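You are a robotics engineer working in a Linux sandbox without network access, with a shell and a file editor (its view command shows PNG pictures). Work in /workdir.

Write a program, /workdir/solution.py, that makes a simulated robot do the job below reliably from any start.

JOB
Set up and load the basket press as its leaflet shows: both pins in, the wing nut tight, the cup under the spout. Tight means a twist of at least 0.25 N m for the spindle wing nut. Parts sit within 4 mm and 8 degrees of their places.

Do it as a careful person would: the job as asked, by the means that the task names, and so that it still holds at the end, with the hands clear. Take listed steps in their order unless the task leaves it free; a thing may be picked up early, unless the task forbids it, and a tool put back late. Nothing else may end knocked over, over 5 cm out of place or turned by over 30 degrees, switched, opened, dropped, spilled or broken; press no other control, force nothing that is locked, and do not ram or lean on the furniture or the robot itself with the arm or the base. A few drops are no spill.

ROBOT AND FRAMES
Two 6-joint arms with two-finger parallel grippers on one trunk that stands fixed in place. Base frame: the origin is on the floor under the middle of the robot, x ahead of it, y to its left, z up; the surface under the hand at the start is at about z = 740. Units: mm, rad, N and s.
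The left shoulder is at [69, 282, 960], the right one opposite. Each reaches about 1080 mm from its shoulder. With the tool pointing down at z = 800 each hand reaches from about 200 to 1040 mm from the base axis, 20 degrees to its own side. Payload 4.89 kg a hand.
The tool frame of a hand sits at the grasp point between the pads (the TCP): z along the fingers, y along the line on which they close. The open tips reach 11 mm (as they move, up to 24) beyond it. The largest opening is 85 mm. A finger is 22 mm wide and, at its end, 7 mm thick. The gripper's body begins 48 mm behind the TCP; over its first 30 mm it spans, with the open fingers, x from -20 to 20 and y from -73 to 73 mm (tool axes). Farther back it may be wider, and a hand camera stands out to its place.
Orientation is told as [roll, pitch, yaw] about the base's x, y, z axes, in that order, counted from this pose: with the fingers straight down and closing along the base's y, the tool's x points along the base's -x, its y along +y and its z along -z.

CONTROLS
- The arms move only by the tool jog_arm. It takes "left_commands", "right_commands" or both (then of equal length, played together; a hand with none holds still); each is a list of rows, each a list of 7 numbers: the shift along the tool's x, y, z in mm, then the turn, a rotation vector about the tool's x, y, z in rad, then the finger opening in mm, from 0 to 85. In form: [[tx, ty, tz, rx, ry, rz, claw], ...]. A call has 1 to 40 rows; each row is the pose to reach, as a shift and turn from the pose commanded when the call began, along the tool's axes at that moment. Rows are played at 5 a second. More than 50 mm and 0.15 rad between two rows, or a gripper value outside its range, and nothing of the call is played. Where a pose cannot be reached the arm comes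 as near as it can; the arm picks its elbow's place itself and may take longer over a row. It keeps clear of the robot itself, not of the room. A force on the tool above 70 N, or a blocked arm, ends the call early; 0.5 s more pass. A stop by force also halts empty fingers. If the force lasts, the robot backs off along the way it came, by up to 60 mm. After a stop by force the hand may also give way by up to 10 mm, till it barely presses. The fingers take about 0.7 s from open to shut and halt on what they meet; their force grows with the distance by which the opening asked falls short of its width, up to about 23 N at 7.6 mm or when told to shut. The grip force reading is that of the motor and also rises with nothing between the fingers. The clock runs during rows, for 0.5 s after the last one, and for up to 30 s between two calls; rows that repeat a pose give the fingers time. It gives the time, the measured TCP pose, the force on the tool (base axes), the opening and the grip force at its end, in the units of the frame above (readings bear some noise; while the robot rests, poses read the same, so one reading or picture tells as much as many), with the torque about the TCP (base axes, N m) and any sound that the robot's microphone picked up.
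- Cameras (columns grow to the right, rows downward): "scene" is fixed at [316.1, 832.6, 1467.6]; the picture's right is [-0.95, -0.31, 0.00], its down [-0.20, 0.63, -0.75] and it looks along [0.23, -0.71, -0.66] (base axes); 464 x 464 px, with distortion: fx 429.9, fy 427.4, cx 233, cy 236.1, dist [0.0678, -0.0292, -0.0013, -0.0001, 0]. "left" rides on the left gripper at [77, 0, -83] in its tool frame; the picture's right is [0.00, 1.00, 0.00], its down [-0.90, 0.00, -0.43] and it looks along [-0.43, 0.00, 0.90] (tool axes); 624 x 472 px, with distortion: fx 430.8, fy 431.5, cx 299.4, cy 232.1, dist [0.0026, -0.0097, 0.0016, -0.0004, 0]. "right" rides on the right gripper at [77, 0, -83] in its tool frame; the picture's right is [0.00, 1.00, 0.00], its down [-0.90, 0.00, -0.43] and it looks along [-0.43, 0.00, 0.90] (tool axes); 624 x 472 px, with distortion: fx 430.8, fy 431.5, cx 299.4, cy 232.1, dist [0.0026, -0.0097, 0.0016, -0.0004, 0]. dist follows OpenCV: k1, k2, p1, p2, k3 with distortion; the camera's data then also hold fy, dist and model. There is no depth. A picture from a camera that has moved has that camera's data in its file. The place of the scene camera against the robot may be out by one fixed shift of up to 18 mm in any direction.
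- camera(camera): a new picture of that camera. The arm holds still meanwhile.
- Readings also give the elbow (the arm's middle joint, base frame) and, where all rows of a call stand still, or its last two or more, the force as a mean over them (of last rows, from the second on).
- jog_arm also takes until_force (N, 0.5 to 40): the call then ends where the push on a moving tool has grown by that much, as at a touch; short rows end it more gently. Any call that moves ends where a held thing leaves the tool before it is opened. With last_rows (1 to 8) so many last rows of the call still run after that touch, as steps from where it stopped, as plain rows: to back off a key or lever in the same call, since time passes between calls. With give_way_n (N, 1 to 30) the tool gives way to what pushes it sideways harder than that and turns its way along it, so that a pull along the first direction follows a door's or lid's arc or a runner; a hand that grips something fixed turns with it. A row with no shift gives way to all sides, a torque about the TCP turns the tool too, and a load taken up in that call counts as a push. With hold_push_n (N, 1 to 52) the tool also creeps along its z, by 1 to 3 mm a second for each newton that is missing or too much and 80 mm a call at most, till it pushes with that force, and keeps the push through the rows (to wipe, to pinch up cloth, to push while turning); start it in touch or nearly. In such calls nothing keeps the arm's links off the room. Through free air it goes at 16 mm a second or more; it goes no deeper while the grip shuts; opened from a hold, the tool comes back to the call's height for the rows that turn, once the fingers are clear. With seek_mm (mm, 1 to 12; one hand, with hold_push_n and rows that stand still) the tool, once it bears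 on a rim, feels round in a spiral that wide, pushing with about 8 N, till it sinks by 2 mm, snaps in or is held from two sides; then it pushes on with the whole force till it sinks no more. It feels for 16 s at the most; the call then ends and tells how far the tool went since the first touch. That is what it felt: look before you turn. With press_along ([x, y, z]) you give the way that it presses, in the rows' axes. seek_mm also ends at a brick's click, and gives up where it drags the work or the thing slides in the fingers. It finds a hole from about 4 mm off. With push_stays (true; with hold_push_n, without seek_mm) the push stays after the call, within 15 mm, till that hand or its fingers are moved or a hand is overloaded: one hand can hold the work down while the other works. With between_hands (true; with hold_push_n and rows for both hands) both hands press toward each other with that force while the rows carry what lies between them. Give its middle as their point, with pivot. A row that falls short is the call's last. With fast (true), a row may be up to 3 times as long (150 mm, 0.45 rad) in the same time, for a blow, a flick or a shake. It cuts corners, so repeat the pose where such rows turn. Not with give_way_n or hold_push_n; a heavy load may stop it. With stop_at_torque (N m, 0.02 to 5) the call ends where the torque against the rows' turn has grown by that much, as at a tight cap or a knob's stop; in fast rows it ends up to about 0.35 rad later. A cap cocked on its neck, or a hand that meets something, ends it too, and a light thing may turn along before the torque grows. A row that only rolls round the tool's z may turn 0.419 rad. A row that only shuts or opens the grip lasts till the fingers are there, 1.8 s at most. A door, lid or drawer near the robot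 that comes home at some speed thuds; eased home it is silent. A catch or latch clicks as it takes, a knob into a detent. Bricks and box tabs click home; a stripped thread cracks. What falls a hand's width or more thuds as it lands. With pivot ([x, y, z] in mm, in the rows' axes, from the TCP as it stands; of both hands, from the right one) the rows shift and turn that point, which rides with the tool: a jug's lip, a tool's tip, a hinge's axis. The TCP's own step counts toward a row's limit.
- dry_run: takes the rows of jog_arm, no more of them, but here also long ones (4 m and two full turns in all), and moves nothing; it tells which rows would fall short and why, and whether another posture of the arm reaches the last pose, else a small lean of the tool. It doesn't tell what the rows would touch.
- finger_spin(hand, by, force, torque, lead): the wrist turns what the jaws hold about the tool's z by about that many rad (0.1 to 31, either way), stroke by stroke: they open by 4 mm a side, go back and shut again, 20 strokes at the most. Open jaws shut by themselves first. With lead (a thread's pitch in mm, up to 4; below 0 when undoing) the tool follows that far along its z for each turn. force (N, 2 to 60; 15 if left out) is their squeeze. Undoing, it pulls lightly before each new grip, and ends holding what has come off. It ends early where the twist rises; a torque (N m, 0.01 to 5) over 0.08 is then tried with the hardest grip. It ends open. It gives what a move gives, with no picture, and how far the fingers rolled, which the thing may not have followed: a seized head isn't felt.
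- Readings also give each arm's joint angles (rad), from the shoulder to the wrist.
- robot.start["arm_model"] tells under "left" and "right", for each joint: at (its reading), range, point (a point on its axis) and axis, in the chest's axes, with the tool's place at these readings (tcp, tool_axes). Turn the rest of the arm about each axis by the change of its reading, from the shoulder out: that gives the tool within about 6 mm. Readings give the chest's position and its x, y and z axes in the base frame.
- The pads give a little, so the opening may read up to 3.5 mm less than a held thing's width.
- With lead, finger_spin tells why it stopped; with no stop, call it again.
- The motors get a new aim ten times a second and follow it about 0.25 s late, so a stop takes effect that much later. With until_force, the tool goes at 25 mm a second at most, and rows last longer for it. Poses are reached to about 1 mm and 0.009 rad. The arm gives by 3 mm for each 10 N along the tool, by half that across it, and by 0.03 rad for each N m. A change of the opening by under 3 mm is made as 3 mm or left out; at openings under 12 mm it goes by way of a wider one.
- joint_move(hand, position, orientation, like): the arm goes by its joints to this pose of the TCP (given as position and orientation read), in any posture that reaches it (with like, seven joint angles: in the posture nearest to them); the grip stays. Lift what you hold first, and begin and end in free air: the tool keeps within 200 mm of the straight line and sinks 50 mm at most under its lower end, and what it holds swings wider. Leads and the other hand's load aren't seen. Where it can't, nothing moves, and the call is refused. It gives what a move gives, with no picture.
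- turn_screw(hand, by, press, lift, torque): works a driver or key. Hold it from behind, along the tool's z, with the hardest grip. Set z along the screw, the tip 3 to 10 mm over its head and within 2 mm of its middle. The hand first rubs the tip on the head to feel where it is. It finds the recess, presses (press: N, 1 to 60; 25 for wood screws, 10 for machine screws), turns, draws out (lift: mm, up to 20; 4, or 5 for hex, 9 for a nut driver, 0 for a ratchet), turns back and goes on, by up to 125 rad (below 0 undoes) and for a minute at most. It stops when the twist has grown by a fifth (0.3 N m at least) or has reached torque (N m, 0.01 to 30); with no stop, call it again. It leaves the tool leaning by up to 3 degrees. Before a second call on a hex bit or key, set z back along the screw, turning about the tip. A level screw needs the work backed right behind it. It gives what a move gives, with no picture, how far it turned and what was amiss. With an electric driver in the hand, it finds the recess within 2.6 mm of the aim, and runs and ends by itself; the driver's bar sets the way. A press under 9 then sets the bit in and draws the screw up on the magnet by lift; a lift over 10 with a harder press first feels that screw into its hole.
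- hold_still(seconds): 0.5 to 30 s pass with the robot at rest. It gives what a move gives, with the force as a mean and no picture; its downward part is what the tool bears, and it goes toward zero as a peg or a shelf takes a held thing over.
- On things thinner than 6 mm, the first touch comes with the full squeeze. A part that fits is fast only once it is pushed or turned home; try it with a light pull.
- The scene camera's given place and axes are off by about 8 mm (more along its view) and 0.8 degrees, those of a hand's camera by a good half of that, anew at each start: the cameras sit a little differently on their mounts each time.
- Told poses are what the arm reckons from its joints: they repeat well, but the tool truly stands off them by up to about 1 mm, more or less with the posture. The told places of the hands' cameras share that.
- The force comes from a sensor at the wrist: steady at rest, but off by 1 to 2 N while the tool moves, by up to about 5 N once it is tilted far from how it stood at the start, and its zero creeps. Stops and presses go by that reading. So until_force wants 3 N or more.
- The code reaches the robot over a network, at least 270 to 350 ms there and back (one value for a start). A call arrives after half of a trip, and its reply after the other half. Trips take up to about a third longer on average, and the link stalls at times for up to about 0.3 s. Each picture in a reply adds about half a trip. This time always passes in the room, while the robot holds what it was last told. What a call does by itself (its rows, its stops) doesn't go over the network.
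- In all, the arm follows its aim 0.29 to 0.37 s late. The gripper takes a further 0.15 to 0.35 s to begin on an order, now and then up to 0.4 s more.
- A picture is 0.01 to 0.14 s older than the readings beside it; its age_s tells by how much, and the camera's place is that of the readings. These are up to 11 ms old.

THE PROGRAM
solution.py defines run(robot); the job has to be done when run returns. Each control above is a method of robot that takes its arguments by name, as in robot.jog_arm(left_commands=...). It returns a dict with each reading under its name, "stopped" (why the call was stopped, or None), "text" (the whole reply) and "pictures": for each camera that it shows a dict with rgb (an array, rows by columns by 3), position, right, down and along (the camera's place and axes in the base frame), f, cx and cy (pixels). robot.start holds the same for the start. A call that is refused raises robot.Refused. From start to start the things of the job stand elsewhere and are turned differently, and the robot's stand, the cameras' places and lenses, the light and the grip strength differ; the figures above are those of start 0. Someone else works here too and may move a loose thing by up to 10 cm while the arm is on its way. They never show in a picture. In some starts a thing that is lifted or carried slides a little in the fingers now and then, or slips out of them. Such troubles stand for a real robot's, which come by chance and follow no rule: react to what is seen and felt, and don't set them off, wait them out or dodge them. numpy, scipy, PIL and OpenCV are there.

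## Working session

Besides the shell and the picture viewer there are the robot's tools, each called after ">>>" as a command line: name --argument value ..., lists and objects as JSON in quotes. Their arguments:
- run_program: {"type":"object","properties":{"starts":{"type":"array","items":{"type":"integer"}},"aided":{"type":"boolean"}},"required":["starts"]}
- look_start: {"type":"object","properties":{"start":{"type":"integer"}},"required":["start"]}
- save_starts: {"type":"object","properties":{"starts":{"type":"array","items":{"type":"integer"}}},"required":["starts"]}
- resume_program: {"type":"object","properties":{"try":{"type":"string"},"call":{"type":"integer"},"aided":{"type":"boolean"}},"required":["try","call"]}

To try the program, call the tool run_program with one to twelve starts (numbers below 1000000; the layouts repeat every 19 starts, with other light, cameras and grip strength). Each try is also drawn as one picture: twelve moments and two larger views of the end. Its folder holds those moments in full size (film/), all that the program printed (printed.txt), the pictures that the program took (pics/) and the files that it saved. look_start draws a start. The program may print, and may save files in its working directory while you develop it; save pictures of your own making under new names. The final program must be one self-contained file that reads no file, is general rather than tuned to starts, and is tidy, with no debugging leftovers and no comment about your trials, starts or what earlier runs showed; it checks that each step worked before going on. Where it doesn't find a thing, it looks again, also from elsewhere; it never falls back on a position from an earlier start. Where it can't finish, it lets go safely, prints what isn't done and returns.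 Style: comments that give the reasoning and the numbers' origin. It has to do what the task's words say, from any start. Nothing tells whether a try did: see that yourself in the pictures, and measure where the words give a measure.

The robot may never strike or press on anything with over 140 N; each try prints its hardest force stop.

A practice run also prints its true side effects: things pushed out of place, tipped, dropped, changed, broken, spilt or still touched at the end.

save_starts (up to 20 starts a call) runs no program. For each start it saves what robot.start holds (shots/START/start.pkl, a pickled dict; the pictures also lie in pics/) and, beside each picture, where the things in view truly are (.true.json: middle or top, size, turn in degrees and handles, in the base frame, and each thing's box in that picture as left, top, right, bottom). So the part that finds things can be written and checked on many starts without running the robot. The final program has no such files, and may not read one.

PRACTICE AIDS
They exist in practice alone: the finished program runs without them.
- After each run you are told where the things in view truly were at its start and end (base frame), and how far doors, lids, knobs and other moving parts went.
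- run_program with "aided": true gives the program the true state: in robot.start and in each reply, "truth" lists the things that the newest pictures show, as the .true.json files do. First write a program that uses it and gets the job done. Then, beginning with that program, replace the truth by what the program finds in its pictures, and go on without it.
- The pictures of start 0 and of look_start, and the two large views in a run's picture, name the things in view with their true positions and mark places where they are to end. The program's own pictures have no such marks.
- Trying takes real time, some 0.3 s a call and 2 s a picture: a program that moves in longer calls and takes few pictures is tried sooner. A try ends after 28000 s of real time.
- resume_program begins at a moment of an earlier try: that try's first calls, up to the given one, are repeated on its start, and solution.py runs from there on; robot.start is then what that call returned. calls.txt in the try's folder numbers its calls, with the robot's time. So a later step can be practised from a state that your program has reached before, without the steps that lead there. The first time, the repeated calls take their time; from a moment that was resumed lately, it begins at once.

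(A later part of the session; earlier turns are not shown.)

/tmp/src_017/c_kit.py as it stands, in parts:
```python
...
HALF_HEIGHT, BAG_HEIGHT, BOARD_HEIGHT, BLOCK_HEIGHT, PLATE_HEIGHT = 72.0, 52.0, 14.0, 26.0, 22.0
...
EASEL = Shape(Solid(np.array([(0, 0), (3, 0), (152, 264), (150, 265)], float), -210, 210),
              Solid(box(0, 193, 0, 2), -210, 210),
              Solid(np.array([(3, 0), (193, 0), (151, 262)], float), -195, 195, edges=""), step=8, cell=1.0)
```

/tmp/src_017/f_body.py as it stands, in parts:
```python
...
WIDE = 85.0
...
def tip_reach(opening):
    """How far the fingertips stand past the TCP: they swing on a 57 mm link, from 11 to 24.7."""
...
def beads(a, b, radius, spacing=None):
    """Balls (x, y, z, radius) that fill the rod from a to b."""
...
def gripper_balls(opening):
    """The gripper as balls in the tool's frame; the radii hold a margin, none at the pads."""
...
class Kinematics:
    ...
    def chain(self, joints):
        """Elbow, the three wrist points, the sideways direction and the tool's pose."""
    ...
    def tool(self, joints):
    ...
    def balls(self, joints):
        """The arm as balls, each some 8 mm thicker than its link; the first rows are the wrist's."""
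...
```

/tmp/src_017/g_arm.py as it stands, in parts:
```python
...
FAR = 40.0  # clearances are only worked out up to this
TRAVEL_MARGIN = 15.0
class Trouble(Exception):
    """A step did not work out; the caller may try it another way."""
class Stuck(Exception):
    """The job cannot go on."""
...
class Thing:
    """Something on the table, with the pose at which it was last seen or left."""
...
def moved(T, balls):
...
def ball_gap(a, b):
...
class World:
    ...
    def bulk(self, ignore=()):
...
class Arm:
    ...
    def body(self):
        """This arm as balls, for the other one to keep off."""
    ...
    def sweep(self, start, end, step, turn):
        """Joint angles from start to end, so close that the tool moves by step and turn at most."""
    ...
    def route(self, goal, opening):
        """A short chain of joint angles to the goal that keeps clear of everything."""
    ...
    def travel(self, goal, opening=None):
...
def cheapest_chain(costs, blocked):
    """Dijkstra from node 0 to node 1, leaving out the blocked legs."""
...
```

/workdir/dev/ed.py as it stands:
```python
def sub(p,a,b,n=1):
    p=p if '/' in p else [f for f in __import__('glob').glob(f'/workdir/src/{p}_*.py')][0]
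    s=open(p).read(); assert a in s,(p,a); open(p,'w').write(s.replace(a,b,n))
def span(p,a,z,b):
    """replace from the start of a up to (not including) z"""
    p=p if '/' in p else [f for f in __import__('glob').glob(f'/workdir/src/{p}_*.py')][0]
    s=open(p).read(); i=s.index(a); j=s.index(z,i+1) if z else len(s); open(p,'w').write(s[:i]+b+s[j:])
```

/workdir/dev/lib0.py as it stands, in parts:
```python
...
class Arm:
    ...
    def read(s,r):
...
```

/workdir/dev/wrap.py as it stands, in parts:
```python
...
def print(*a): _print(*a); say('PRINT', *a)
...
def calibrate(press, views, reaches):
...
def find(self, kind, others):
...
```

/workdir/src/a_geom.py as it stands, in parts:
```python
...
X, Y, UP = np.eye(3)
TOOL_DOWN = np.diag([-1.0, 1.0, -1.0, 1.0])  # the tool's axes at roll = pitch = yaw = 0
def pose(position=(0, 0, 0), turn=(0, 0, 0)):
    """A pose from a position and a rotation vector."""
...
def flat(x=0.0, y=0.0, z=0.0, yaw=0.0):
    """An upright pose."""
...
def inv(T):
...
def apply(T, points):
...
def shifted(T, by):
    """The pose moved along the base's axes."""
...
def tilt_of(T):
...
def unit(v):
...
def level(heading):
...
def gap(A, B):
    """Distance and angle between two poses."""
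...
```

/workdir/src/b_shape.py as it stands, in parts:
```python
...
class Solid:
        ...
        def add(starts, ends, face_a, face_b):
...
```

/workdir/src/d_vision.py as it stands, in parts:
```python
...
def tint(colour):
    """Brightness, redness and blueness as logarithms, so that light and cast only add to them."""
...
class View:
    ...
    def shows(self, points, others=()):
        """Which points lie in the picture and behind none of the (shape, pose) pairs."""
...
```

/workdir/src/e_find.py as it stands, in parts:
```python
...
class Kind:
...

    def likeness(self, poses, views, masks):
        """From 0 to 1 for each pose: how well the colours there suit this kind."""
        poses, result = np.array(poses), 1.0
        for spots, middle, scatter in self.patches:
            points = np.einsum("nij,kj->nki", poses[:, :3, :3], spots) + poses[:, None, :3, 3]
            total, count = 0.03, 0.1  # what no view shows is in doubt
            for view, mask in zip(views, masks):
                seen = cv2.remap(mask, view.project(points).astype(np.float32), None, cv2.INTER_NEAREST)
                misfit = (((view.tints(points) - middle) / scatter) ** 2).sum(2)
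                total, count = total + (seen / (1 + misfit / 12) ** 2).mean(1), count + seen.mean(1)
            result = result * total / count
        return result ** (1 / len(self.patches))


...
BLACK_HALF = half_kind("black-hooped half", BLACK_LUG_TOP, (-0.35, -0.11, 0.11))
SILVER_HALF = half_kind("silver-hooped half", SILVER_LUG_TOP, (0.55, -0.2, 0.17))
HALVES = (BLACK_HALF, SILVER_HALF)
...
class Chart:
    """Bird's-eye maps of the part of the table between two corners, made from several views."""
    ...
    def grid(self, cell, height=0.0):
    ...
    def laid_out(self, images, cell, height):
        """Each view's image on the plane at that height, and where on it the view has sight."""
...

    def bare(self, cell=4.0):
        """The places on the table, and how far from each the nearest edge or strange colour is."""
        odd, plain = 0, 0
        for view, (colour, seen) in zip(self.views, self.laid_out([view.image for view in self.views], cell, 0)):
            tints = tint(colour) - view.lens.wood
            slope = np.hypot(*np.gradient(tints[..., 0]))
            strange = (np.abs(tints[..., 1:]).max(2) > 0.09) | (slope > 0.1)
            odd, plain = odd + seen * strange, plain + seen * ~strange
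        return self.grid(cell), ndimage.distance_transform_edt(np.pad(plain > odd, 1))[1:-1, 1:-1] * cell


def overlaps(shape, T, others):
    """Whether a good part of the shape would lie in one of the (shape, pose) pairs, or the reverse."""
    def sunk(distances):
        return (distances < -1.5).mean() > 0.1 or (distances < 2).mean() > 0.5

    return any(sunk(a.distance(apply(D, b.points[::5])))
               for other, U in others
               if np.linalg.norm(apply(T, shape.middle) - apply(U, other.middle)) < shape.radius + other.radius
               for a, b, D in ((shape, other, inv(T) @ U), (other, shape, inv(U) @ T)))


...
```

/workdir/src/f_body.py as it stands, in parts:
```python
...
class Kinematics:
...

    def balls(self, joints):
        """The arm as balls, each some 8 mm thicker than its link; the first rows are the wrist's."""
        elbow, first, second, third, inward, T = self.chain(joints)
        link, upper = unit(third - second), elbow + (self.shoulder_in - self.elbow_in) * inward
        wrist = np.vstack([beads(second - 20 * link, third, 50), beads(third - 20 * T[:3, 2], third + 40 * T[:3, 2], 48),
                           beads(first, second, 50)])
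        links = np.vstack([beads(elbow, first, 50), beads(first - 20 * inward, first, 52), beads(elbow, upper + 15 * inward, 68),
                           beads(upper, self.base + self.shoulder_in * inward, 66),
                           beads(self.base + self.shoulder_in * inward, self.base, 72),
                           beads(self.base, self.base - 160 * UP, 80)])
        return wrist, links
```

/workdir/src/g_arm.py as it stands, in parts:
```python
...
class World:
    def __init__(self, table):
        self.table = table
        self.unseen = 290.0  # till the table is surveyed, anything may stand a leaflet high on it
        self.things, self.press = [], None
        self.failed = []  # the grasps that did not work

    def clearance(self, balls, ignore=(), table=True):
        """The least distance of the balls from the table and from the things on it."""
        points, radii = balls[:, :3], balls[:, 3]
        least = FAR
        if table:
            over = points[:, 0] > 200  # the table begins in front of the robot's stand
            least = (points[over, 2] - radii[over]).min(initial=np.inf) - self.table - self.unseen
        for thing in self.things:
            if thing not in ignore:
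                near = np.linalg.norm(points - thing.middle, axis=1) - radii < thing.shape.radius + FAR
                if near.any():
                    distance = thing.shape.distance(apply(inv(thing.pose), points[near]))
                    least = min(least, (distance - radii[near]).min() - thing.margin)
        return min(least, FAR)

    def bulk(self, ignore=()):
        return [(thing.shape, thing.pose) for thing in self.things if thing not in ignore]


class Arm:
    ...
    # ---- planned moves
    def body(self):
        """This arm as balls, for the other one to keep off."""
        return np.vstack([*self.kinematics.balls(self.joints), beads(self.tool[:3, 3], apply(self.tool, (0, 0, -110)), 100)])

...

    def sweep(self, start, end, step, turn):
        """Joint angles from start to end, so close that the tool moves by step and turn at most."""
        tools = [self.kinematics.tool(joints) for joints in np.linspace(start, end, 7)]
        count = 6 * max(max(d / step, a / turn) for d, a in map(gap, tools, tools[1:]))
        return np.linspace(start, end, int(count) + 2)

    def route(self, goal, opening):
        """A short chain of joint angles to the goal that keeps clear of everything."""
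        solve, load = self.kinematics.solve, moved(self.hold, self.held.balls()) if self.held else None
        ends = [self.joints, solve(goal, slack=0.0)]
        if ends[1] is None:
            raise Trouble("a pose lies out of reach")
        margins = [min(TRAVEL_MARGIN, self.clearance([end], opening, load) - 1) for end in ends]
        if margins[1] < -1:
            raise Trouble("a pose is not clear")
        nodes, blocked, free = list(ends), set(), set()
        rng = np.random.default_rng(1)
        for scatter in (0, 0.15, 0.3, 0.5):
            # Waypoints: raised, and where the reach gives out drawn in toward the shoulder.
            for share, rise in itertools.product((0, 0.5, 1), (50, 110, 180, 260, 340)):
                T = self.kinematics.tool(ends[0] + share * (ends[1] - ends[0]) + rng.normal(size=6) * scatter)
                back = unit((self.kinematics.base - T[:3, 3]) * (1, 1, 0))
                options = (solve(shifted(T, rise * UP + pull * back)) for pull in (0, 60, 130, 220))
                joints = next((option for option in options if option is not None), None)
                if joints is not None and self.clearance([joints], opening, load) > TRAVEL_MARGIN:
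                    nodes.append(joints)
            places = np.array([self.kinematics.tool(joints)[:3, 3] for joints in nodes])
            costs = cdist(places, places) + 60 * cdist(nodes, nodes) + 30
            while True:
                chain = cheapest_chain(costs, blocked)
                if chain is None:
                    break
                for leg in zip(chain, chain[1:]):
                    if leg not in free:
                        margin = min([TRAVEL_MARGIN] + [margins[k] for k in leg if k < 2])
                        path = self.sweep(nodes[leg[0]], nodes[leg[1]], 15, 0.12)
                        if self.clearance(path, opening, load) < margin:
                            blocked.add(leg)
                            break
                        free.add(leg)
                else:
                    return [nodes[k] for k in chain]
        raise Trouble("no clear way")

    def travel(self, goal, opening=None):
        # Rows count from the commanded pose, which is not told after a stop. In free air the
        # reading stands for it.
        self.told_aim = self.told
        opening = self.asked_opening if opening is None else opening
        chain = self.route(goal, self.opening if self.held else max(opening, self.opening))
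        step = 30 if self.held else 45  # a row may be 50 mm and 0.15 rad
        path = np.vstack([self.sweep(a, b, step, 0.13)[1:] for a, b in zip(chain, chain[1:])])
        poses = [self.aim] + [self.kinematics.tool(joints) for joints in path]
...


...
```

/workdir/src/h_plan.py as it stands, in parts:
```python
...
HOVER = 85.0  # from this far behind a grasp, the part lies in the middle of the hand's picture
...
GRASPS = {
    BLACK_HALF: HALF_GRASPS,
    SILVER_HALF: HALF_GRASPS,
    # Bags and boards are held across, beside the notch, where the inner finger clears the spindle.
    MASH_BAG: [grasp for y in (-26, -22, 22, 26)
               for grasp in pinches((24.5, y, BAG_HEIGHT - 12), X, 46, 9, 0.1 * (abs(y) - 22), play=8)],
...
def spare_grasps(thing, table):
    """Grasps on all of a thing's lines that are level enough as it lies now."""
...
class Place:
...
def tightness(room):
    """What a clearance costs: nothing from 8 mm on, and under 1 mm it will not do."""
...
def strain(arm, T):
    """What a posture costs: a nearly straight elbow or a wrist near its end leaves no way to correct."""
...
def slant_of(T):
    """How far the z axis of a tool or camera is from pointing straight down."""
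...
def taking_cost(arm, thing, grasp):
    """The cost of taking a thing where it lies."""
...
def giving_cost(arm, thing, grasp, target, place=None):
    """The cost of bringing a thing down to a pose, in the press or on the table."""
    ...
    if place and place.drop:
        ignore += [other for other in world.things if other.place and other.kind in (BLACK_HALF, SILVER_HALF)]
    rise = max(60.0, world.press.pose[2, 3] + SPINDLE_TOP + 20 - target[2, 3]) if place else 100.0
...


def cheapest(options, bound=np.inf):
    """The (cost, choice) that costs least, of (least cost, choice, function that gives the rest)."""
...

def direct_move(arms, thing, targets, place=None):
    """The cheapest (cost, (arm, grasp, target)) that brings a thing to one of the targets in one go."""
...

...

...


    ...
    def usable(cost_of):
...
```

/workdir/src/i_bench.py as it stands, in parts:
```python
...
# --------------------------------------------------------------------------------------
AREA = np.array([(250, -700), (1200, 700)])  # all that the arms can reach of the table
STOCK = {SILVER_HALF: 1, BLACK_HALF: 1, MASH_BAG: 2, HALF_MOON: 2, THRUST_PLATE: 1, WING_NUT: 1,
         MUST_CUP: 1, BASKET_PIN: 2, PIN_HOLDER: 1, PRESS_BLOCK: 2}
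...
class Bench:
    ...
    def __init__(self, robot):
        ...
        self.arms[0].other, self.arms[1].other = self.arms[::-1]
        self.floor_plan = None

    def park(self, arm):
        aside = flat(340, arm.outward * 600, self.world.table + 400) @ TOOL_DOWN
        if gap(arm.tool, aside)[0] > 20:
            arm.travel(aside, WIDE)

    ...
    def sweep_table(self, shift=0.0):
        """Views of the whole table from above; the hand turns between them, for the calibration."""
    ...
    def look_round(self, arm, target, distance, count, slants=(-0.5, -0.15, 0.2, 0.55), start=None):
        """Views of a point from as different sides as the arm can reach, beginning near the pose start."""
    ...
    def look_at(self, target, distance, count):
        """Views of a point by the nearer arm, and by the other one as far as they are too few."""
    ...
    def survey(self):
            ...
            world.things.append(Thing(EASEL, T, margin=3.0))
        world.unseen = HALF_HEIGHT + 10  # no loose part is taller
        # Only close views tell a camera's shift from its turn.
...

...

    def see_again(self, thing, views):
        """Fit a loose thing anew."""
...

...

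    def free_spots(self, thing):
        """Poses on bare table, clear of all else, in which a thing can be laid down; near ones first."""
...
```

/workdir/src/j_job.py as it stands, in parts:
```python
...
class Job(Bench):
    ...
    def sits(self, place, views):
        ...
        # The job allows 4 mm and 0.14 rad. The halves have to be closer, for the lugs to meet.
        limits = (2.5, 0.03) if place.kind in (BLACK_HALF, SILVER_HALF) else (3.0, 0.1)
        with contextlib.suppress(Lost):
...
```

```bash
cd /workdir && awk '/===== 5/,/===== 6/' runs/016_start41/trace.txt | grep -v "fit press" | cut -c1-250 | head -40; awk '/===== 5/,/===== 6/' runs/016_start49/trace.txt | grep -v "fit " | cut -c1-220 | head -24
```

```text
[156 434s] ===== 5 front mash bag real 828s
[156 434s] choose front mash bag: at [408. 196. 766.] left w46 cost 0.47 lean 12 G [ 24.5 -27.09 54.72] [-120.95 -120.95 -12.71] direct True (1.2s)
[158 439s] fit mash bag 1v sup 0.56 moved [ 0.15 0. -0. ] [-0. 0. -0.53]
[158 439s] see_again [408.29 196.12 766.05] ERR [-0.7 0.1 0.1] TRUE [409.0, 196.0, 766.0] yaw 99.0 tilt 0 (0.0s)
[163 449s] fit mash bag 1v sup 0.61 moved [-0.34 -0.14 -0.25] [ 0.32 0.19 -0.13]
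[163 449s] fit mash bag 1v sup 0.63 moved [-0.41 0.02 -1.18] [0.34 0.31 0.01]
[163 449s] see_hold [407.77 196.38 855.91] slide [0.02 0.69 0.17] [-0.12 -0.07 0.05] ERR [-0.2 -0.6 -0.1] TRUE [408.0, 197.0, 856.0] yaw 99.0 tilt 0 (0.1s)
[163 449s] take opening 46.8 squeeze 29.7 force [-0.7 -0.7 -1.3] (0.2s)
[165 453s] fit mash bag 1v sup 0.64 moved [ 0.39 -0.46 0.06] [-0.54 -0.09 0.41]
[165 453s] fit mash bag 1v sup 0.65 moved [ 0.34 -0.92 0.79] [-3.58 -0.23 0.25]
[165 453s] see_hold [609.82 110.08 980.71] slide [0.16 0.53 0.4 ] [ 0.06 0.46 -0.33] ERR [-0.2 -0.9 0.7] TRUE [610.0, 111.0, 980.0] yaw 91.0 tilt 1 (0.1s)
[168 459s] fit mash bag 1v sup 0.71 moved [-0.21 -0.04 0.16] [-0.32 0.08 0.09]
[168 459s] fit mash bag 1v sup 0.71 moved [-0.24 -0.18 0.46] [-0.92 0.27 0.09]
[168 459s] see_hold [609.56 110.04 908.92] slide [0.05 0.75 0.37] [-0. 0.78 -0.43] ERR [-0.4 0. -0.1] TRUE [610.0, 110.0, 909.0] yaw 90.0 tilt 0 (0.1s)
[170 464s] jog_arm left 12 {'until_force': 5} [611.6 138. 912.8] F [-0.6 -0.8 -0.2] T [ 0.13 -0.1 -0.01] op 46.8 29.6 stopped in row 11 (left hand): the force on the tool changed by as muc
[170 464s] seat front mash bag False (0.0s)
[173 468s] fit mash bag 1v sup 0.66 moved [-0.06 -0.18 -0.01] [-0.17 -0.04 0.07]
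[173 468s] fit mash bag 1v sup 0.67 moved [-0.07 -0.24 -0.09] [-0.97 -0.06 0.08]
[173 468s] see_hold [608.2 109.77 979.63] slide [0.13 0.86 0.47] [ 0.05 0.95 -0.49] ERR [-0.8 -0.2 0.6] TRUE [609.0, 110.0, 979.0] yaw 90.0 tilt 1 (0.1s)
[176 474s] fit mash bag 1v sup 0.71 moved [0.03 0.04 0.07] [-0.09 -0.04 0.06]
[176 474s] fit mash bag 1v sup 0.71 moved [-0.04 -0.17 0.47] [-0.86 0.03 -0.06]
[176 474s] see_hold [608.31 109.77 909.47] slide [0.05 0.88 0.42] [ 0.1 1.03 -0.54] ERR [-0.7 -0.2 0.5] TRUE [609.0, 110.0, 909.0] yaw 90.0 tilt 1 (0.1s)
[178 478s] jog_arm left 12 {'until_force': 5} [610.9 137.7 913.2] F [-0.1 -0.5 -0.1] T [ 0.15 -0.03 0.01] op 46.8 29.1 stopped in row 11 (left hand): the force on the tool changed by as muc
[178 478s] seat front mash bag False (0.0s)
[181 482s] fit mash bag 1v sup 0.66 moved [ 0.02 -0.05 0.06] [-0.14 -0.03 0.06]
[181 482s] fit mash bag 1v sup 0.66 moved [ 0.02 -0.12 0.22] [-0.47 -0.07 0.04]
[181 482s] see_hold [608.58 109.45 980.07] slide [0.02 0.9 0.43] [ 0.14 1.18 -0.59] ERR [-0.4 -0.6 0.1] TRUE [609.0, 110.0, 980.0] yaw 90.0 tilt 1 (0.1s)
[184 488s] fit mash bag 1v sup 0.71 moved [-0.03 0.01 0.01] [-0.01 0.06 -0.01]
[184 488s] fit mash bag 1v sup 0.72 moved [-0.04 0. -0.09] [-0.19 0.16 0. ]
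[184 488s] see_hold [609.09 109.81 909.03] slide [0.01 0.9 0.42] [ 0.08 1.19 -0.6 ] ERR [-0.9 -0.2 0. ] TRUE [610.0, 110.0, 909.0] yaw 90.0 tilt 1 (0.1s)
[186 493s] jog_arm left 12 {'until_force': 5} [611.1 137.5 913.6] F [-0.3 -0.8 -0.2] T [ 0.17 -0.06 0. ] op 46.8 30.0 stopped in row 11 (left hand): the force on the tool changed by as muc
[186 493s] seat front mash bag False (0.0s)
[188 496s] PRINT front mash bag: the front mash bag does not go into its place
[190 503s] fit mash bag 1v sup 0.64 moved [-0.96 -0.13 -0.28] [-0.6 0.13 0.25]
[190 503s] fit mash bag 1v sup 0.67 moved [-1.2 -0.87 -1.85] [-3.33 0.37 0.87]
[190 503s] see_hold [449.96 459.3 844.01] slide [0.18 0.12 0.44] [ 0.26 0.59 -0.82] ERR [-0. 0.3 0. ] TRUE [450.0, 459.0, 844.0] yaw -90.0 tilt 1 (0.1s)
[192 510s] jog_arm left 9 {'until_force': 4} [448.9 433.2 794.9] F [ 0.8 -0.5 -2.6] T [0.03 0.09 0.02] op 46.8 29.7 stopped in row 9 (left hand): the force on the tool changed by as much
[192 510s] touch_down 0.17 force [ 0.8 -0.5 -2.6] (0.0s)
[194 514s] put_aside (0.2s)
[201 535s] review [607.44 109.85 838.2 ] (0.4s)
[152 407s] ===== 5 front mash bag real 821s
[152 407s] choose front mash bag: at [485. 116. 766.] left w46 cost 0.47 lean 12 G [ 24.5 -27.09 54.72] [-120.95 -120.95 -12.71] direct True (1.4s)
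[154 412s] see_again [484.76 115.47 766.02] ERR [-1.2 -0.5 0. ] TRUE [486.0, 116.0, 766.0] yaw -82.0 tilt 0 (0.0s)
[159 422s] see_hold [484.02 115.52 854.89] slide [-0.18 -0.22 0.87] [-0.23 -0.24 0.15] ERR [-1. -0.5 -1.1] TRUE [485.0, 116.0, 856.0] yaw -82.0 tilt 0 (0.1s)
[159 422s] take opening 46.7 squeeze 41.7 force [-0.3 0. -2.5] (0.2s)
[161 429s] see_hold [707.61 57.98 981.56] slide [-0.29 0.27 0.75] [-0.31 -0.48 0.07] ERR [-0.4 -1. 0.6] TRUE [708.0, 59.0, 981.0] yaw 90.0 tilt 0 (0.1s)
[164 435s] see_hold [708.23 58.35 909.22] slide [-0.49 0.46 0.58] [-0.23 -0.56 -0.23] ERR [-0.8 -1.6 0.2] TRUE [709.0, 60.0, 909.0] yaw 90.0 tilt 0 (0.1s)
[166 439s] jog_arm left 13 {'until_force': 5} [710.1 85.4 912.4] F [-0.1 -0.3 -1.8] T [0.11 0. 0. ] op 46.7 42.0 stopped in row 11 (left hand): the force on the tool changed by as muc
[166 439s] seat front mash bag False (0.0s)
[169 443s] see_hold [708.66 59.24 979.84] slide [-0.17 0.36 0.81] [-0.22 -0.68 -0.29] ERR [-1.3 -1.8 -0.2] TRUE [710.0, 61.0, 980.0] yaw 90.0 tilt 0 (0.1s)
[172 449s] see_hold [708.14 59.26 909.82] slide [-0.21 0.66 0.71] [-0.25 -1.08 -0.41] ERR [-0.9 -1.7 -0.2] TRUE [709.0, 61.0, 910.0] yaw 90.0 tilt 1 (0.1s)
[174 454s] jog_arm left 13 {'until_force': 5} [710.7 87.1 911.1] F [ 0.6 0.3 -0.9] T [0.05 0.02 0.01] op 46.7 41.7 stopped in row 12 (left hand): the force on the tool changed by as muc
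[174 454s] seat front mash bag False (0.0s)
[177 457s] see_hold [707.96 58.44 979.96] slide [-0.2 0.55 0.73] [-0.14 -1.01 -0.59] ERR [-1. -1.6 -0. ] TRUE [709.0, 60.0, 980.0] yaw 90.0 tilt 1 (0.1s)
[180 463s] see_hold [708.39 58.43 909.9 ] slide [-0.03 0.64 0.82] [-0.2 -1.23 -0.59] ERR [-0.6 -1.6 -0.1] TRUE [709.0, 60.0, 910.0] yaw 90.0 tilt 1 (0.1s)
[182 468s] jog_arm left 13 {'until_force': 5} [710.5 86.2 911.5] F [-0.4 -0.3 -1.6] T [ 0.12 -0.02 0.01] op 46.7 42.2 stopped in row 12 (left hand): the force on the tool changed by as muc
[182 468s] seat front mash bag False (0.0s)
[184 471s] PRINT front mash bag: the front mash bag does not go into its place
[186 478s] see_hold [370.1 221.34 844.45] slide [ 0.36 -0.11 1.09] [-0.09 -1.46 -0.74] ERR [-0.9 -0.7 -0.5] TRUE [371.0, 222.0, 845.0] yaw -90.0 tilt 1 (0.1s)
[188 484s] jog_arm left 8 {'until_force': 4} [369.6 192.7 795.4] F [-0.1 0.8 -1.8] T [-0.15 0.01 0.02] op 46.7 42.2 stopped in row 8 (left hand): the force on the tool changed by as much
[188 484s] touch_down 0.47 force [-0.1 0.8 -1.8] (0.0s)
[190 488s] put_aside (0.2s)
[196 506s] review [706.94 58.67 838.17] (0.3s)
[196 506s] choose front mash bag: at [370. 220. 766.] left w46 cost 0.47 lean 12 G [ 24.5 -27.09 54.72] [-120.95 -120.95 -12.71] direct True (1.1s)
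```

```bash
cd /workdir && cat > /tmp/ed2.py <<'E'
exec(open('/workdir/dev/ed.py').read())
# ---- finder: colours of fallen things, floor plan with the parts cleared away
sub('e','''        poses, result = np.array(poses), 1.0
        for spots, middle, scatter in self.patches:
''','''        poses, patches, result = np.array(poses), self.patches, 1.0
        if not self.upright(poses[0]):  # only points within the body still show its colour
            patches = [(patches[0][0] - 5 * UP, *patches[0][1:])]
        for spots, middle, scatter in patches:
''')
sub('e','return result ** (1 / len(self.patches))','return result ** (1 / len(patches))')
sub('e','''    def likeness(''','''    def upright(self, T):
        return tilt_of(T @ inv(self.rest)) < 0.25

    def likeness(''')
span('e','    def bare(self, cell=4.0):','def overlaps','''    def bare(self, parts, cell=4.0):
        """Places on the table, and the bare room round each once the given parts are gone."""
        places, odd, plain = self.grid(cell), 0, 0
        for view, (colour, seen) in zip(self.views, self.laid_out([view.image for view in self.views], cell, 0)):
            tints = tint(colour) - view.lens.wood
            slope = np.hypot(*np.gradient(tints[..., 0]))
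            strange = (np.abs(tints[..., 1:]).max(2) > 0.09) | (slope > 0.1)
            odd, plain = odd + seen * strange, plain + seen * ~strange
        free = plain > odd
        for part in parts:  # with its shadow and what it hides
            free |= np.linalg.norm((places - part.middle)[..., :2], axis=2) < part.shape.radius + 12
        return places, ndimage.distance_transform_edt(np.pad(free, 1))[1:-1, 1:-1] * cell


''')
# ---- body
span('f','    def balls(self, joints):',None,'''    def balls(self, joints):
        """The arm as balls, some 10 mm thicker than its links: the forearm's tube, and all the rest."""
        elbow, first, second, third, inward, T = self.chain(joints)
        link, axis, fore = unit(third - second), T[:3, 2], unit(first - elbow)
        upper, shoulder = elbow + (self.shoulder_in - self.elbow_in) * inward, self.base + self.shoulder_in * inward
        wrist = [beads(second - 20 * link, third, 50), beads(third - 20 * axis, third + 40 * axis, 48)]
        rest = [beads(first - 20 * inward, second, 50), beads(first, first + 30 * fore, 46),
                beads(elbow, upper + 15 * inward, 68), beads(upper, shoulder, 66),
                beads(shoulder, self.base, 72), beads(self.base, self.base - 160 * UP, 80)]
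        return np.vstack(wrist), np.vstack([beads(elbow, first, 50, spacing=20)]), np.vstack(rest)


''')
E
python - <<'E'
exec(open('/workdir/dev/L.py').read())
print(len(gripper_balls(85)), (gripper_balls(85)[:,3]>8).sum())
E
```

```text
344 122
```

```bash
cd /workdir && python - <<'E'
s=open('/tmp/ed2.py').read()
s=s[:s.index('# ---- body')]
s+='''
# ---- body
span('f','    def balls(self, joints):',None,"""    def balls(self, joints):
        \\"\\"\\"The wrist, the forearm's tube and the other links as balls, some 10 mm thicker than they are.\\"\\"\\"
        elbow, first, second, third, inward, T = self.chain(joints)
        link, axis, fore = unit(third - second), T[:3, 2], unit(first - elbow)
        upper, shoulder = elbow + (self.shoulder_in - self.elbow_in) * inward, self.base + self.shoulder_in * inward
        wrist = [beads(first, second, 50), beads(second - 20 * link, third, 50),
                 beads(third - 20 * axis, third + 40 * axis, 48)]
        links = [np.array([(*first - 20 * inward, 52), (*first + 30 * fore, 46)]),
                 beads(elbow, upper + 15 * inward, 68), beads(upper, shoulder, 66),
                 beads(shoulder, self.base, 72), beads(self.base, self.base - 160 * UP, 80)]
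        return np.vstack(wrist), beads(elbow, first, 50, spacing=20), np.vstack(links)


""")
'''
open('/tmp/ed2.py','w').write(s)
E
python /tmp/ed2.py && cat > /tmp/ed3.py <<'E'
exec(open('/workdir/dev/ed.py').read())
span('g','    def clearance(self, balls, ignore=(), table=True):','    def bulk(','''    def headroom(self, balls):
        """The least height of the balls over the table, and over what may lie on it unseen."""
        over = balls[:, 0] > 150  # the table begins in front of the robot's stand
        return min((balls[over, 2] - balls[over, 3]).min(initial=np.inf) - self.table - self.unseen, FAR)

    def clearance(self, balls, ignore=()):
        """The least distance of the balls from the things on the table."""
        points, radii = balls[:, :3], balls[:, 3]
        least = FAR
        for thing in self.things:
            if thing not in ignore:
                near = np.linalg.norm(points - thing.middle, axis=1) - radii < thing.shape.radius + FAR
                if near.any():
                    distance = thing.shape.distance(apply(inv(thing.pose), points[near]))
                    least = min(least, (distance - radii[near]).min() - thing.margin)
        return least

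''')
span('g','    def body(self):','    def sweep(','''    def body(self, joints):
        """The arm and its hand as balls, for the other arm to keep off."""
        hand = moved(self.kinematics.tool(joints), gripper_balls(round(self.opening)))
        return np.vstack([*self.kinematics.balls(joints), hand[::2]])

    def clearance(self, path, gripper):
        """The least clearance along a list of joint angles: from things and arms, and from the table."""
        other, balls, least = self.other.body(self.other.joints), [], FAR
        for joints in path:
            wrist, tube, links = self.kinematics.balls(joints)
            hand = moved(self.kinematics.tool(joints), gripper)
            balls.append(np.vstack([hand, wrist, tube, links]))
            least = min(least, ball_gap(hand[hand[:, 3] > 8], np.vstack([tube, links])), ball_gap(balls[-1], other))
        balls = np.vstack(balls)
        return np.array([min(least, self.world.clearance(balls, [self.held])), self.world.headroom(balls)])

    def room(self, T, opening, ignore=()):
        """The clearance at one tool pose, as if the other arm were away; the tips may near the table."""
        world, joints = self.world, self.kinematics.solve(T, slack=0.12)
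        hand = moved(T, gripper_balls(round(opening)))
        if joints is None or hand[:, 2].min() < world.table + 0.4:
            return -np.inf
        wrist, tube, links = self.kinematics.balls(joints)
        bulky = hand[hand[:, 3] > 8]
        # The smooth tube is 38 mm in radius: at a pinch its margin can be spent.
        near_tube = world.clearance(tube, ignore)
        return min(ball_gap(bulky, np.vstack([tube, links])) - 10, max(near_tube, 0.4 * (near_tube + 13)),
                   world.headroom(np.vstack([bulky, wrist, links])),
                   world.clearance(np.vstack([hand, wrist, links]), ignore))

''')
span('g','    def route(self, goal, opening):','    def travel(','''    def route(self, goal, opening):
        """A short chain of joint angles to the goal that keeps clear of everything."""
        solve = self.kinematics.solve
        gripper = gripper_balls(round(self.opening))
        if self.held:
            gripper = np.vstack([gripper, moved(self.hold, self.held.balls())])
        elif abs(opening - self.opening) > 5:
            gripper = np.vstack([gripper, gripper_balls(round(opening))])
        ends = [self.joints, solve(goal, slack=0.0)]
        if ends[1] is None:
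            raise Trouble("a pose lies out of reach")
        # A leg that begins or ends in a tight place may stay as tight.
        margins = [np.minimum(TRAVEL_MARGIN, self.clearance([end], gripper) - 1) for end in ends]
        if margins[1].min() < -5:
            raise Trouble("a pose is not clear")
        nodes, blocked, free = list(ends), set(), set()
        rng = np.random.default_rng(1)
        for scatter in (0, 0.15, 0.3, 0.5):
            # Waypoints: raised, and where the reach gives out drawn in toward the shoulder.
            for share, rise in itertools.product((0, 0.5, 1), (50, 110, 180, 260, 340)):
                T = self.kinematics.tool(ends[0] + share * (ends[1] - ends[0]) + rng.normal(size=6) * scatter)
                back = unit((self.kinematics.base - T[:3, 3]) * (1, 1, 0))
                options = (solve(shifted(T, rise * UP + pull * back)) for pull in (0, 60, 130, 220))
                joints = next((option for option in options if option is not None), None)
                if joints is not None and self.clearance([joints], gripper).min() > TRAVEL_MARGIN:
                    nodes.append(joints)
            places = np.array([self.kinematics.tool(joints)[:3, 3] for joints in nodes])
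            costs = cdist(places, places) + 60 * cdist(nodes, nodes) + 30
            if margins[0][1] < 0:  # a hand that is down among unseen things leaves upward
                blocked |= {(0, k) for k in np.flatnonzero(unit(places - places[0])[:, 2] < 0.6)}
            while chain := cheapest_chain(costs, blocked):
                for leg in zip(chain, chain[1:]):
                    if leg not in free:
                        margin = np.min([(TRAVEL_MARGIN,) * 2] + [margins[k] for k in leg if k < 2], axis=0)
                        path = self.sweep(nodes[leg[0]], nodes[leg[1]], 15, 0.12)
                        if (self.clearance(path, gripper) < margin).any():
                            blocked.add(leg)
                            break
                        free.add(leg)
                else:
                    return [nodes[k] for k in chain]
        raise Trouble("no clear way")

''')
sub('g','chain = self.route(goal, self.opening if self.held else max(opening, self.opening))','chain = self.route(goal, opening)')

# ---- planning
span('h','def direct_move(',None,'''def usable(holds, cost_of):
    """The (cost, arm, grasp) that can be done, the cheapest first."""
    costs = [(grasp.cost + cost_of(arm, grasp), arm, grasp) for arm, grasp in holds]
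    return sorted((entry for entry in costs if entry[0] < np.inf), key=lambda entry: entry[0])


def hands_apart(first, second):
    """Whether a second hand can come to a part that the first one holds, and the first one leave."""
    stations = [(0, first.opening, 0, second.opening), (0, first.width, 0, second.width),
                (0, first.width, 25, second.opening), (0, first.width, 50, WIDE), (0, first.width, HOVER, WIDE),
                (25, first.opening, 0, second.width), (50, first.opening, 0, second.width)]
    # The fingers' points lie 5 mm apart, so less than that may already be a touch.
    return all(ball_gap(moved(first.tool @ flat(z=-back), gripper_balls(round(opening))),
                        moved(second.tool @ flat(z=-away), gripper_balls(round(other)))) > 6
               for back, opening, away, other in stations)


def meeting_pose(giver, thing, first, second):
    """A pose of the thing in the air at which both arms can hold it, or None."""
    taker = giver.other

    def rest(T):
        stations = [(giver, T @ first.tool @ flat(z=-back)) for back in (0, 60)]
        stations += [(taker, T @ second.tool @ flat(z=-back)) for back in (0, HOVER)]
        if min(arm.room(tool, WIDE, [thing]) for arm, tool in stations) < 20:
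            return np.inf
        joints = [arm.kinematics.solve(tool) for arm, tool in stations]
        near = min(ball_gap(np.vstack(giver.kinematics.balls(joints[0])), taker.body(joints[2])),
                   ball_gap(np.vstack(taker.kinematics.balls(joints[2])), giver.body(joints[0])))
        return 0.0 if near > 25 else np.inf

    rng = np.random.default_rng(2)
    poses = [pose(rng.uniform((420, -200, 180), (700, 200, 400)) + giver.world.table * UP, turn)
             for turn in Rotation.random(1500, 3).as_rotvec()]
    return cheapest((strain(giver, T @ first.tool) + strain(taker, T @ second.tool) + slant_of(T @ second.tool) / 4,
                     T, functools.partial(rest, T)) for T in poses)[1]


class Plans:
    """The ways to get a thing to a place or nearer to it. Each gives its (cost, details)."""

    def __init__(self, arms, thing, place, spots):
        self.arms, self.thing, self.place, self.spots = arms, thing, place, spots
        self.world = arms[0].world
        self.targets = [self.world.press.pose @ variant for variant in place.variants]
        self.holds = list(itertools.product(arms, GRASPS[thing.kind]))

    @functools.cached_property
    def takings(self):
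        spare = itertools.product(self.arms, spare_grasps(self.thing, self.world.table))
        return usable([*self.holds, *spare], lambda arm, grasp: taking_cost(arm, self.thing, grasp))

    @functools.cached_property
    def givings(self):
        return usable(self.holds, lambda arm, grasp: min(giving_cost(arm, self.thing, grasp, T, self.place)
                                                         for T in self.targets))

    def onward_cost(self, T, options):
        """What the cheapest of some (cost, arm, grasp) would cost if the thing lay at T."""
        start, self.thing.pose = self.thing.pose, T
        cost = cheapest((cost, arm, functools.partial(taking_cost, arm, self.thing, grasp))
                        for cost, arm, grasp in options)[0]
        self.thing.pose = start
        return cost

    def direct(self):
        """In one go: (arm, grasp, target)."""
        def options():
            for arm, grasp in self.holds:
                if strain(arm, self.thing.pose @ grasp.tool) < np.inf:
                    taking = functools.lru_cache(functools.partial(taking_cost, arm, self.thing, grasp))
                    for target in self.targets:
                        def rest(taking=taking, details=(arm, self.thing, grasp, target, self.place)):
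                            return taking() + (giving_cost(*details) if taking() < np.inf else 0)

                        yield grasp.cost, (arm, grasp, target), rest

        return cheapest(options())

    def way_round(self):
        """Lay it down upright where a direct move can follow: (arm, grasp, spot)."""
        firsts = [entry for entry in self.takings if slant_of(self.thing.kind.rest @ entry[2].tool) < 1.0]
        best = (np.inf, None)
        for T in self.spots if firsts and self.givings else ():
            cost, details = cheapest((cost, (arm, grasp, T), functools.partial(giving_cost, arm, self.thing, grasp, T))
                                     for cost, arm, grasp in firsts)
            if cost + self.givings[0][0] < best[0]:
                best = min(best, (cost + self.onward_cost(T, self.givings), details), key=lambda pair: pair[0])
            if best[0] < firsts[0][0] + self.givings[0][0] + 1.5:
                break
        return best[0] + 0.5, best[1]

    def hand_over(self):
        """Set a fallen part upright by passing it to the other hand: (arm, grasp, other's grasp, pose)."""
        kind = self.thing.kind
        seconds = sorted((grasp for grasp in GRASPS[kind] if slant_of(kind.rest @ grasp.tool) < 0.5),
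                         key=lambda grasp: grasp.cost)
        for cost, arm, first in [] if kind.upright(self.thing.pose) else self.takings[:60]:
            for second in itertools.islice((grasp for grasp in seconds if hands_apart(first, grasp)), 2):
                T = meeting_pose(arm, self.thing, first, second)
                if T is not None:
                    return cost + 6, (arm, first, second, T)
        return np.inf, None

    def drag(self):
        """Slide a low part under the shut fingertips to where it can be grasped: (arm, touch, shift)."""
        thing, world = self.thing, self.world
        top = np.r_[thing.middle[:2], apply(thing.pose, thing.shape.corners)[:, 2].max()]
        if top[2] > world.table + 30:  # a taller one would tip over
            return np.inf, None
        touches = [flat(*top, heading) @ TOOL_DOWN @ pose(turn=(0, lean, 0)) @ pose((11 * np.sign(lean), 0, -tip_reach(0)))
                   for heading in np.arange(16) * np.pi / 8 for lean in (0, -0.45, 0.45, -0.85, 0.85)]

        def touching_cost(arm, T):
            return strain(arm, T) + sum(tightness(arm.room(shifted(T, height * UP), 0, [thing])) for height in (0, 50))

        starts = [(touching_cost(arm, T) + tightness(arm.room(T @ flat(z=-HOVER), WIDE)), arm, T)
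                  for arm in self.arms for T in touches]
        starts = [start for start in starts if start[0] < np.inf]
        holds = [(grasp.cost, arm, grasp) for arm, grasp in self.holds]
        for distance, heading in itertools.product((40, 80, 120, 160, 200), np.arange(24) * np.pi / 12):
            way = np.linspace(0, distance, distance // 20 + 1)[1:, None] * level(heading)
            swept = np.vstack([moved(shifted(thing.pose, shift), thing.balls()) for shift in way])
            if starts and world.clearance(swept, [thing]) > 8 and world.bare_room(swept[:, :3]).min() > 0:
                cost = self.onward_cost(shifted(thing.pose, way[-1]), holds)
                if cost < 3:
                    cost, details = cheapest(
                        (least, (arm, inv(thing.pose) @ T, way[-1]),
                         lambda arm=arm, T=T: max(touching_cost(arm, shifted(T, shift)) for shift in way))
                        for least, arm, T in starts)
                    if details:
                        return cost + 8, details
        return np.inf, None


''')
sub('h','other.kind in (BLACK_HALF, SILVER_HALF)','other.kind in HALVES')
sub('j','place.kind in (BLACK_HALF, SILVER_HALF)','place.kind in HALVES')
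sub('g','''        self.failed = []  # the grasps that did not work
''','''        self.floor_plan = None  # places on the table, and the room that clutter leaves round each
        self.failed = []  # the grasps that did not work

    def bare_room(self, points):
        """How far points are from the table's edge and from all on it that is not of the kit."""
        places, room = self.floor_plan
        cells = (points[:, :2] - places[0, 0, :2]) / (places[1, 1, :2] - places[0, 0, :2])
        return ndimage.map_coordinates(room, cells.T, order=0)
''')

# ---- bench
sub('i','''        self.floor_plan = None

''','''
''')
sub('i','if gap(arm.tool, aside)[0] > 20:','if not arm.held and gap(arm.tool, aside)[0] > 20:')
sub('i','AREA = np.array([(250, -700), (1200, 700)])','AREA = np.array([(170, -700), (1200, 700)])')
span('i','        world.unseen = HALF_HEIGHT + 10  # no loose','    def see_again(','''        with self.wary():
            for arm in self.arms[::-1]:  # only close views tell a camera's shift from its turn
                views += self.look_round(arm, apply(press, (-30, 0, 70)), 235, 5)
        world.press.pose = calibrate(press, views, (4, 2, 1, 0))[0]
        world.table = world.press.pose[2, 3]
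        chart = self.chart(views, *AREA)
        for kind in STOCK:
            finds = chart.find(kind, world.bulk(), kind.rests[:1])[:STOCK[kind]]
            world.things += [Thing(kind.shape, T, kind) for quality, T in finds if quality > kind.bar]
        world.floor_plan = chart.bare([thing for thing in world.things if thing.kind])
        with self.wary():
            self.track_down(chart)

    @contextlib.contextmanager
    def wary(self):
        """Keep the arms over the tallest loose part, as long as it is unsure what lies where."""
        self.world.unseen = HALF_HEIGHT + 10
        try:
            yield
        finally:
            self.world.unseen = 0.0

    def chart(self, views, low, high):
        easels = [(thing.shape, thing.pose) for thing in self.world.things if thing.shape is EASEL]
        return Chart(views, low, high, self.world.table, easels)

    def missing(self, kind):
        return STOCK[kind] - sum(thing.kind is kind for thing in self.world.things)

    def track_down(self, chart):
        """Look closely at what may be a missing part, standing or fallen over."""
        world = self.world
        for kind in filter(self.missing, STOCK):
            leads = [(quality, apply(T, kind.shape.middle)) for quality, T in chart.find(kind, world.bulk(), kind.rests, 6)]
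            # What has been there from the start is likelier to be clutter.
            leads = [(quality * (1 if world.bare_room(middle[None])[0] else 0.6), middle) for quality, middle in leads]
            for quality, middle in sorted(leads, key=lambda lead: -lead[0])[:3]:
                if self.missing(kind) and quality > 0.5 * kind.bar:
                    self.examine(kind, middle)

    def examine(self, kind, middle):
        """Add the part that close views show at a point, however it lies, if there is one."""
        world, views = self.world, self.look_at(middle, 230, 3)
        reach = kind.shape.radius + 40
        finds = self.chart(views, middle - reach, middle + reach).find(kind, world.bulk(), kind.rests, 4) if views else []
        for quality, T in finds[:1]:
            if quality > 0.85 * kind.bar:
                world.things.append(Thing(kind.shape, T, kind))

    def review(self, point):
        """Look round a point, where something may have been moved or have fallen."""
        world = self.world
        spot = np.array([*point[:2], world.table])
        with self.wary():
            views = self.look_at(spot, 420, 3)
            for thing in [thing for thing in world.things if thing.kind and not thing.place]:
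                if sum(view.shows(thing.middle[None], world.bulk([thing]))[0] for view in views) > 1:
                    try:
                        self.see_again(thing, views)
                    except Lost:
                        world.things.remove(thing)
            if views:
                self.track_down(self.chart(views, spot - 280, spot + 280))

    def search(self, kind):
        """Look over the whole table for a loose part of a kind."""
        for shift in (60, -50):
            with self.wary():
                self.track_down(self.chart(self.sweep_table(shift), *AREA))
            if any(thing.kind is kind and not thing.place for thing in self.world.things):
                return
        raise Stuck(f"a {kind.name} was not found")

''')
span('i','    def free_spots(self, thing):',None,'''    def free_spots(self, thing, rest):
        """Poses on bare table, clear of all else, in which a thing can be laid down; near ones first."""
        world, centred = self.world, shifted(rest, -apply(rest, thing.shape.middle) * (1, 1, 0))
        reach = np.linalg.norm(apply(centred, thing.shape.corners)[:, :2], axis=1).max()
        places, room = (array[::10, ::10] for array in world.floor_plan)
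        places = places[room > max(reach, 40)]  # the fingers need room as well
        middle = np.array([520, 0, world.table])  # both arms reach well here
        order = np.argsort(np.linalg.norm(places - middle, axis=1) + 0.3 * np.linalg.norm(places - thing.middle, axis=1))
        clear = (place for place in places[order] if world.clearance(np.array([(*place + 20 * UP, reach)]), [thing]) > 35)
        return [flat(*place, yaw) @ centred for place in itertools.islice(clear, 12) for yaw in np.arange(8) * np.pi / 4]


''')
E
python /tmp/ed3.py; grep -n "floor_plan\|table=False\|\.balls(\|direct_move\|way_round" src/*.py dev/wrap.py dev/t9.py dev/t10.py dev/t11.py | cut -c1-150
```

```text
src/g_arm.py:61:        self.floor_plan = None  # places on the table, and the room that clutter leaves round each
src/g_arm.py:66:        places, room = self.floor_plan
src/g_arm.py:182:        return np.vstack([*self.kinematics.balls(joints), hand[::2]])
src/g_arm.py:188:            wrist, tube, links = self.kinematics.balls(joints)
src/g_arm.py:201:        wrist, tube, links = self.kinematics.balls(joints)
src/g_arm.py:220:            gripper = np.vstack([gripper, moved(self.hold, self.held.balls())])
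src/h_plan.py:248:        near = min(ball_gap(np.vstack(giver.kinematics.balls(joints[0])), taker.body(joints[2])),
src/h_plan.py:249:                   ball_gap(np.vstack(taker.kinematics.balls(joints[2])), giver.body(joints[0])))
src/h_plan.py:300:    def way_round(self):
src/h_plan.py:343:            swept = np.vstack([moved(shifted(thing.pose, shift), thing.balls()) for shift in way])
src/i_bench.py:97:        world.floor_plan = chart.bare([thing for thing in world.things if thing.kind])
src/i_bench.py:183:        places, room = (array[::10, ::10] for array in world.floor_plan)
src/j_job.py:94:        (cost, move), thing = min(((direct_move(self.arms, thing, targets, place), thing) for thing in loose),
src/j_job.py:98:        (detour, step), other = min(((way_round(self.arms, thing, targets, place, self.free_spots(thing)), thing)
dev/wrap.py:83:                lens=[(vars(a.lens), a.mount) for a in job.arms], plan=[x.astype(np.float32) for x in job.floor_plan], calls=STATE['cal
dev/wrap.py:90:    w.press = w.things[0]; job.floor_plan = S['plan']; STATE['calls'] = S['calls']
dev/t9.py:22:        c=[(direct_move(arms,t,[P@v for v in pl.variants],pl),t) for t in w.things if t.kind is pl.kind and not t.place]
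dev/t10.py:8:    j.floor_plan=pickle.load(open(f,'rb')); return j
dev/t11.py:10:    h=moved(T,gripper_balls(round(opening))); w,l=arm.kinematics.balls(q); b=h[h[:,3]>8]; W=arm.world
dev/t11.py:11:    return dict(tab=h[:,2].min()-740,self=ball_gap(b,l),hand=W.clearance(b,ignore),wrist=W.clearance(w,ignore),links=W.clearance(l,ignor
```

```bash
cd /workdir; ls; ls dev src; wc -l src/*.py; ls runs 2>/dev/null | tail -5
```

```text
dev
pics
runs
shots
solution.py
src
start0
view
dev:
L.py
b1.py
b2.py
b3.py
build.py
c1.py
c2.py
c3.py
c4.py
c5.py
cal0.pkl
cal1.pkl
calls.py
e1.py
e2.py
e3.py
ed.py
f1.py
f2.py
fake.py
grip.py
lib0.py
log.pkl
log0.pkl
log1.pkl
map.py
meas.py
meas2.py
meas3.py
montage.py
shapes_try.py
slips.py
surv
survey.py
t1.py
t10.py
t11.py
t12.py
t2.py
t3.py
t4.py
t5.py
t6.py
t7.py
t8.py
t9.py
tk.py
tr.py
vis0.py
wrap.py
x_drop.py
x_nut.py
x_nut2.py

src:
a_geom.py
b_shape.py
c_kit.py
d_vision.py
e_find.py
f_body.py
g_arm.py
h_plan.py
i_bench.py
j_job.py
    98 src/a_geom.py
   145 src/b_shape.py
    67 src/c_kit.py
   247 src/d_vision.py
   235 src/e_find.py
   128 src/f_body.py
   290 src/g_arm.py
   355 src/h_plan.py
   190 src/i_bench.py
   387 src/j_job.py
  2142 total
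016_start54
017_start57
017_start60
017_start61
017_start64
```

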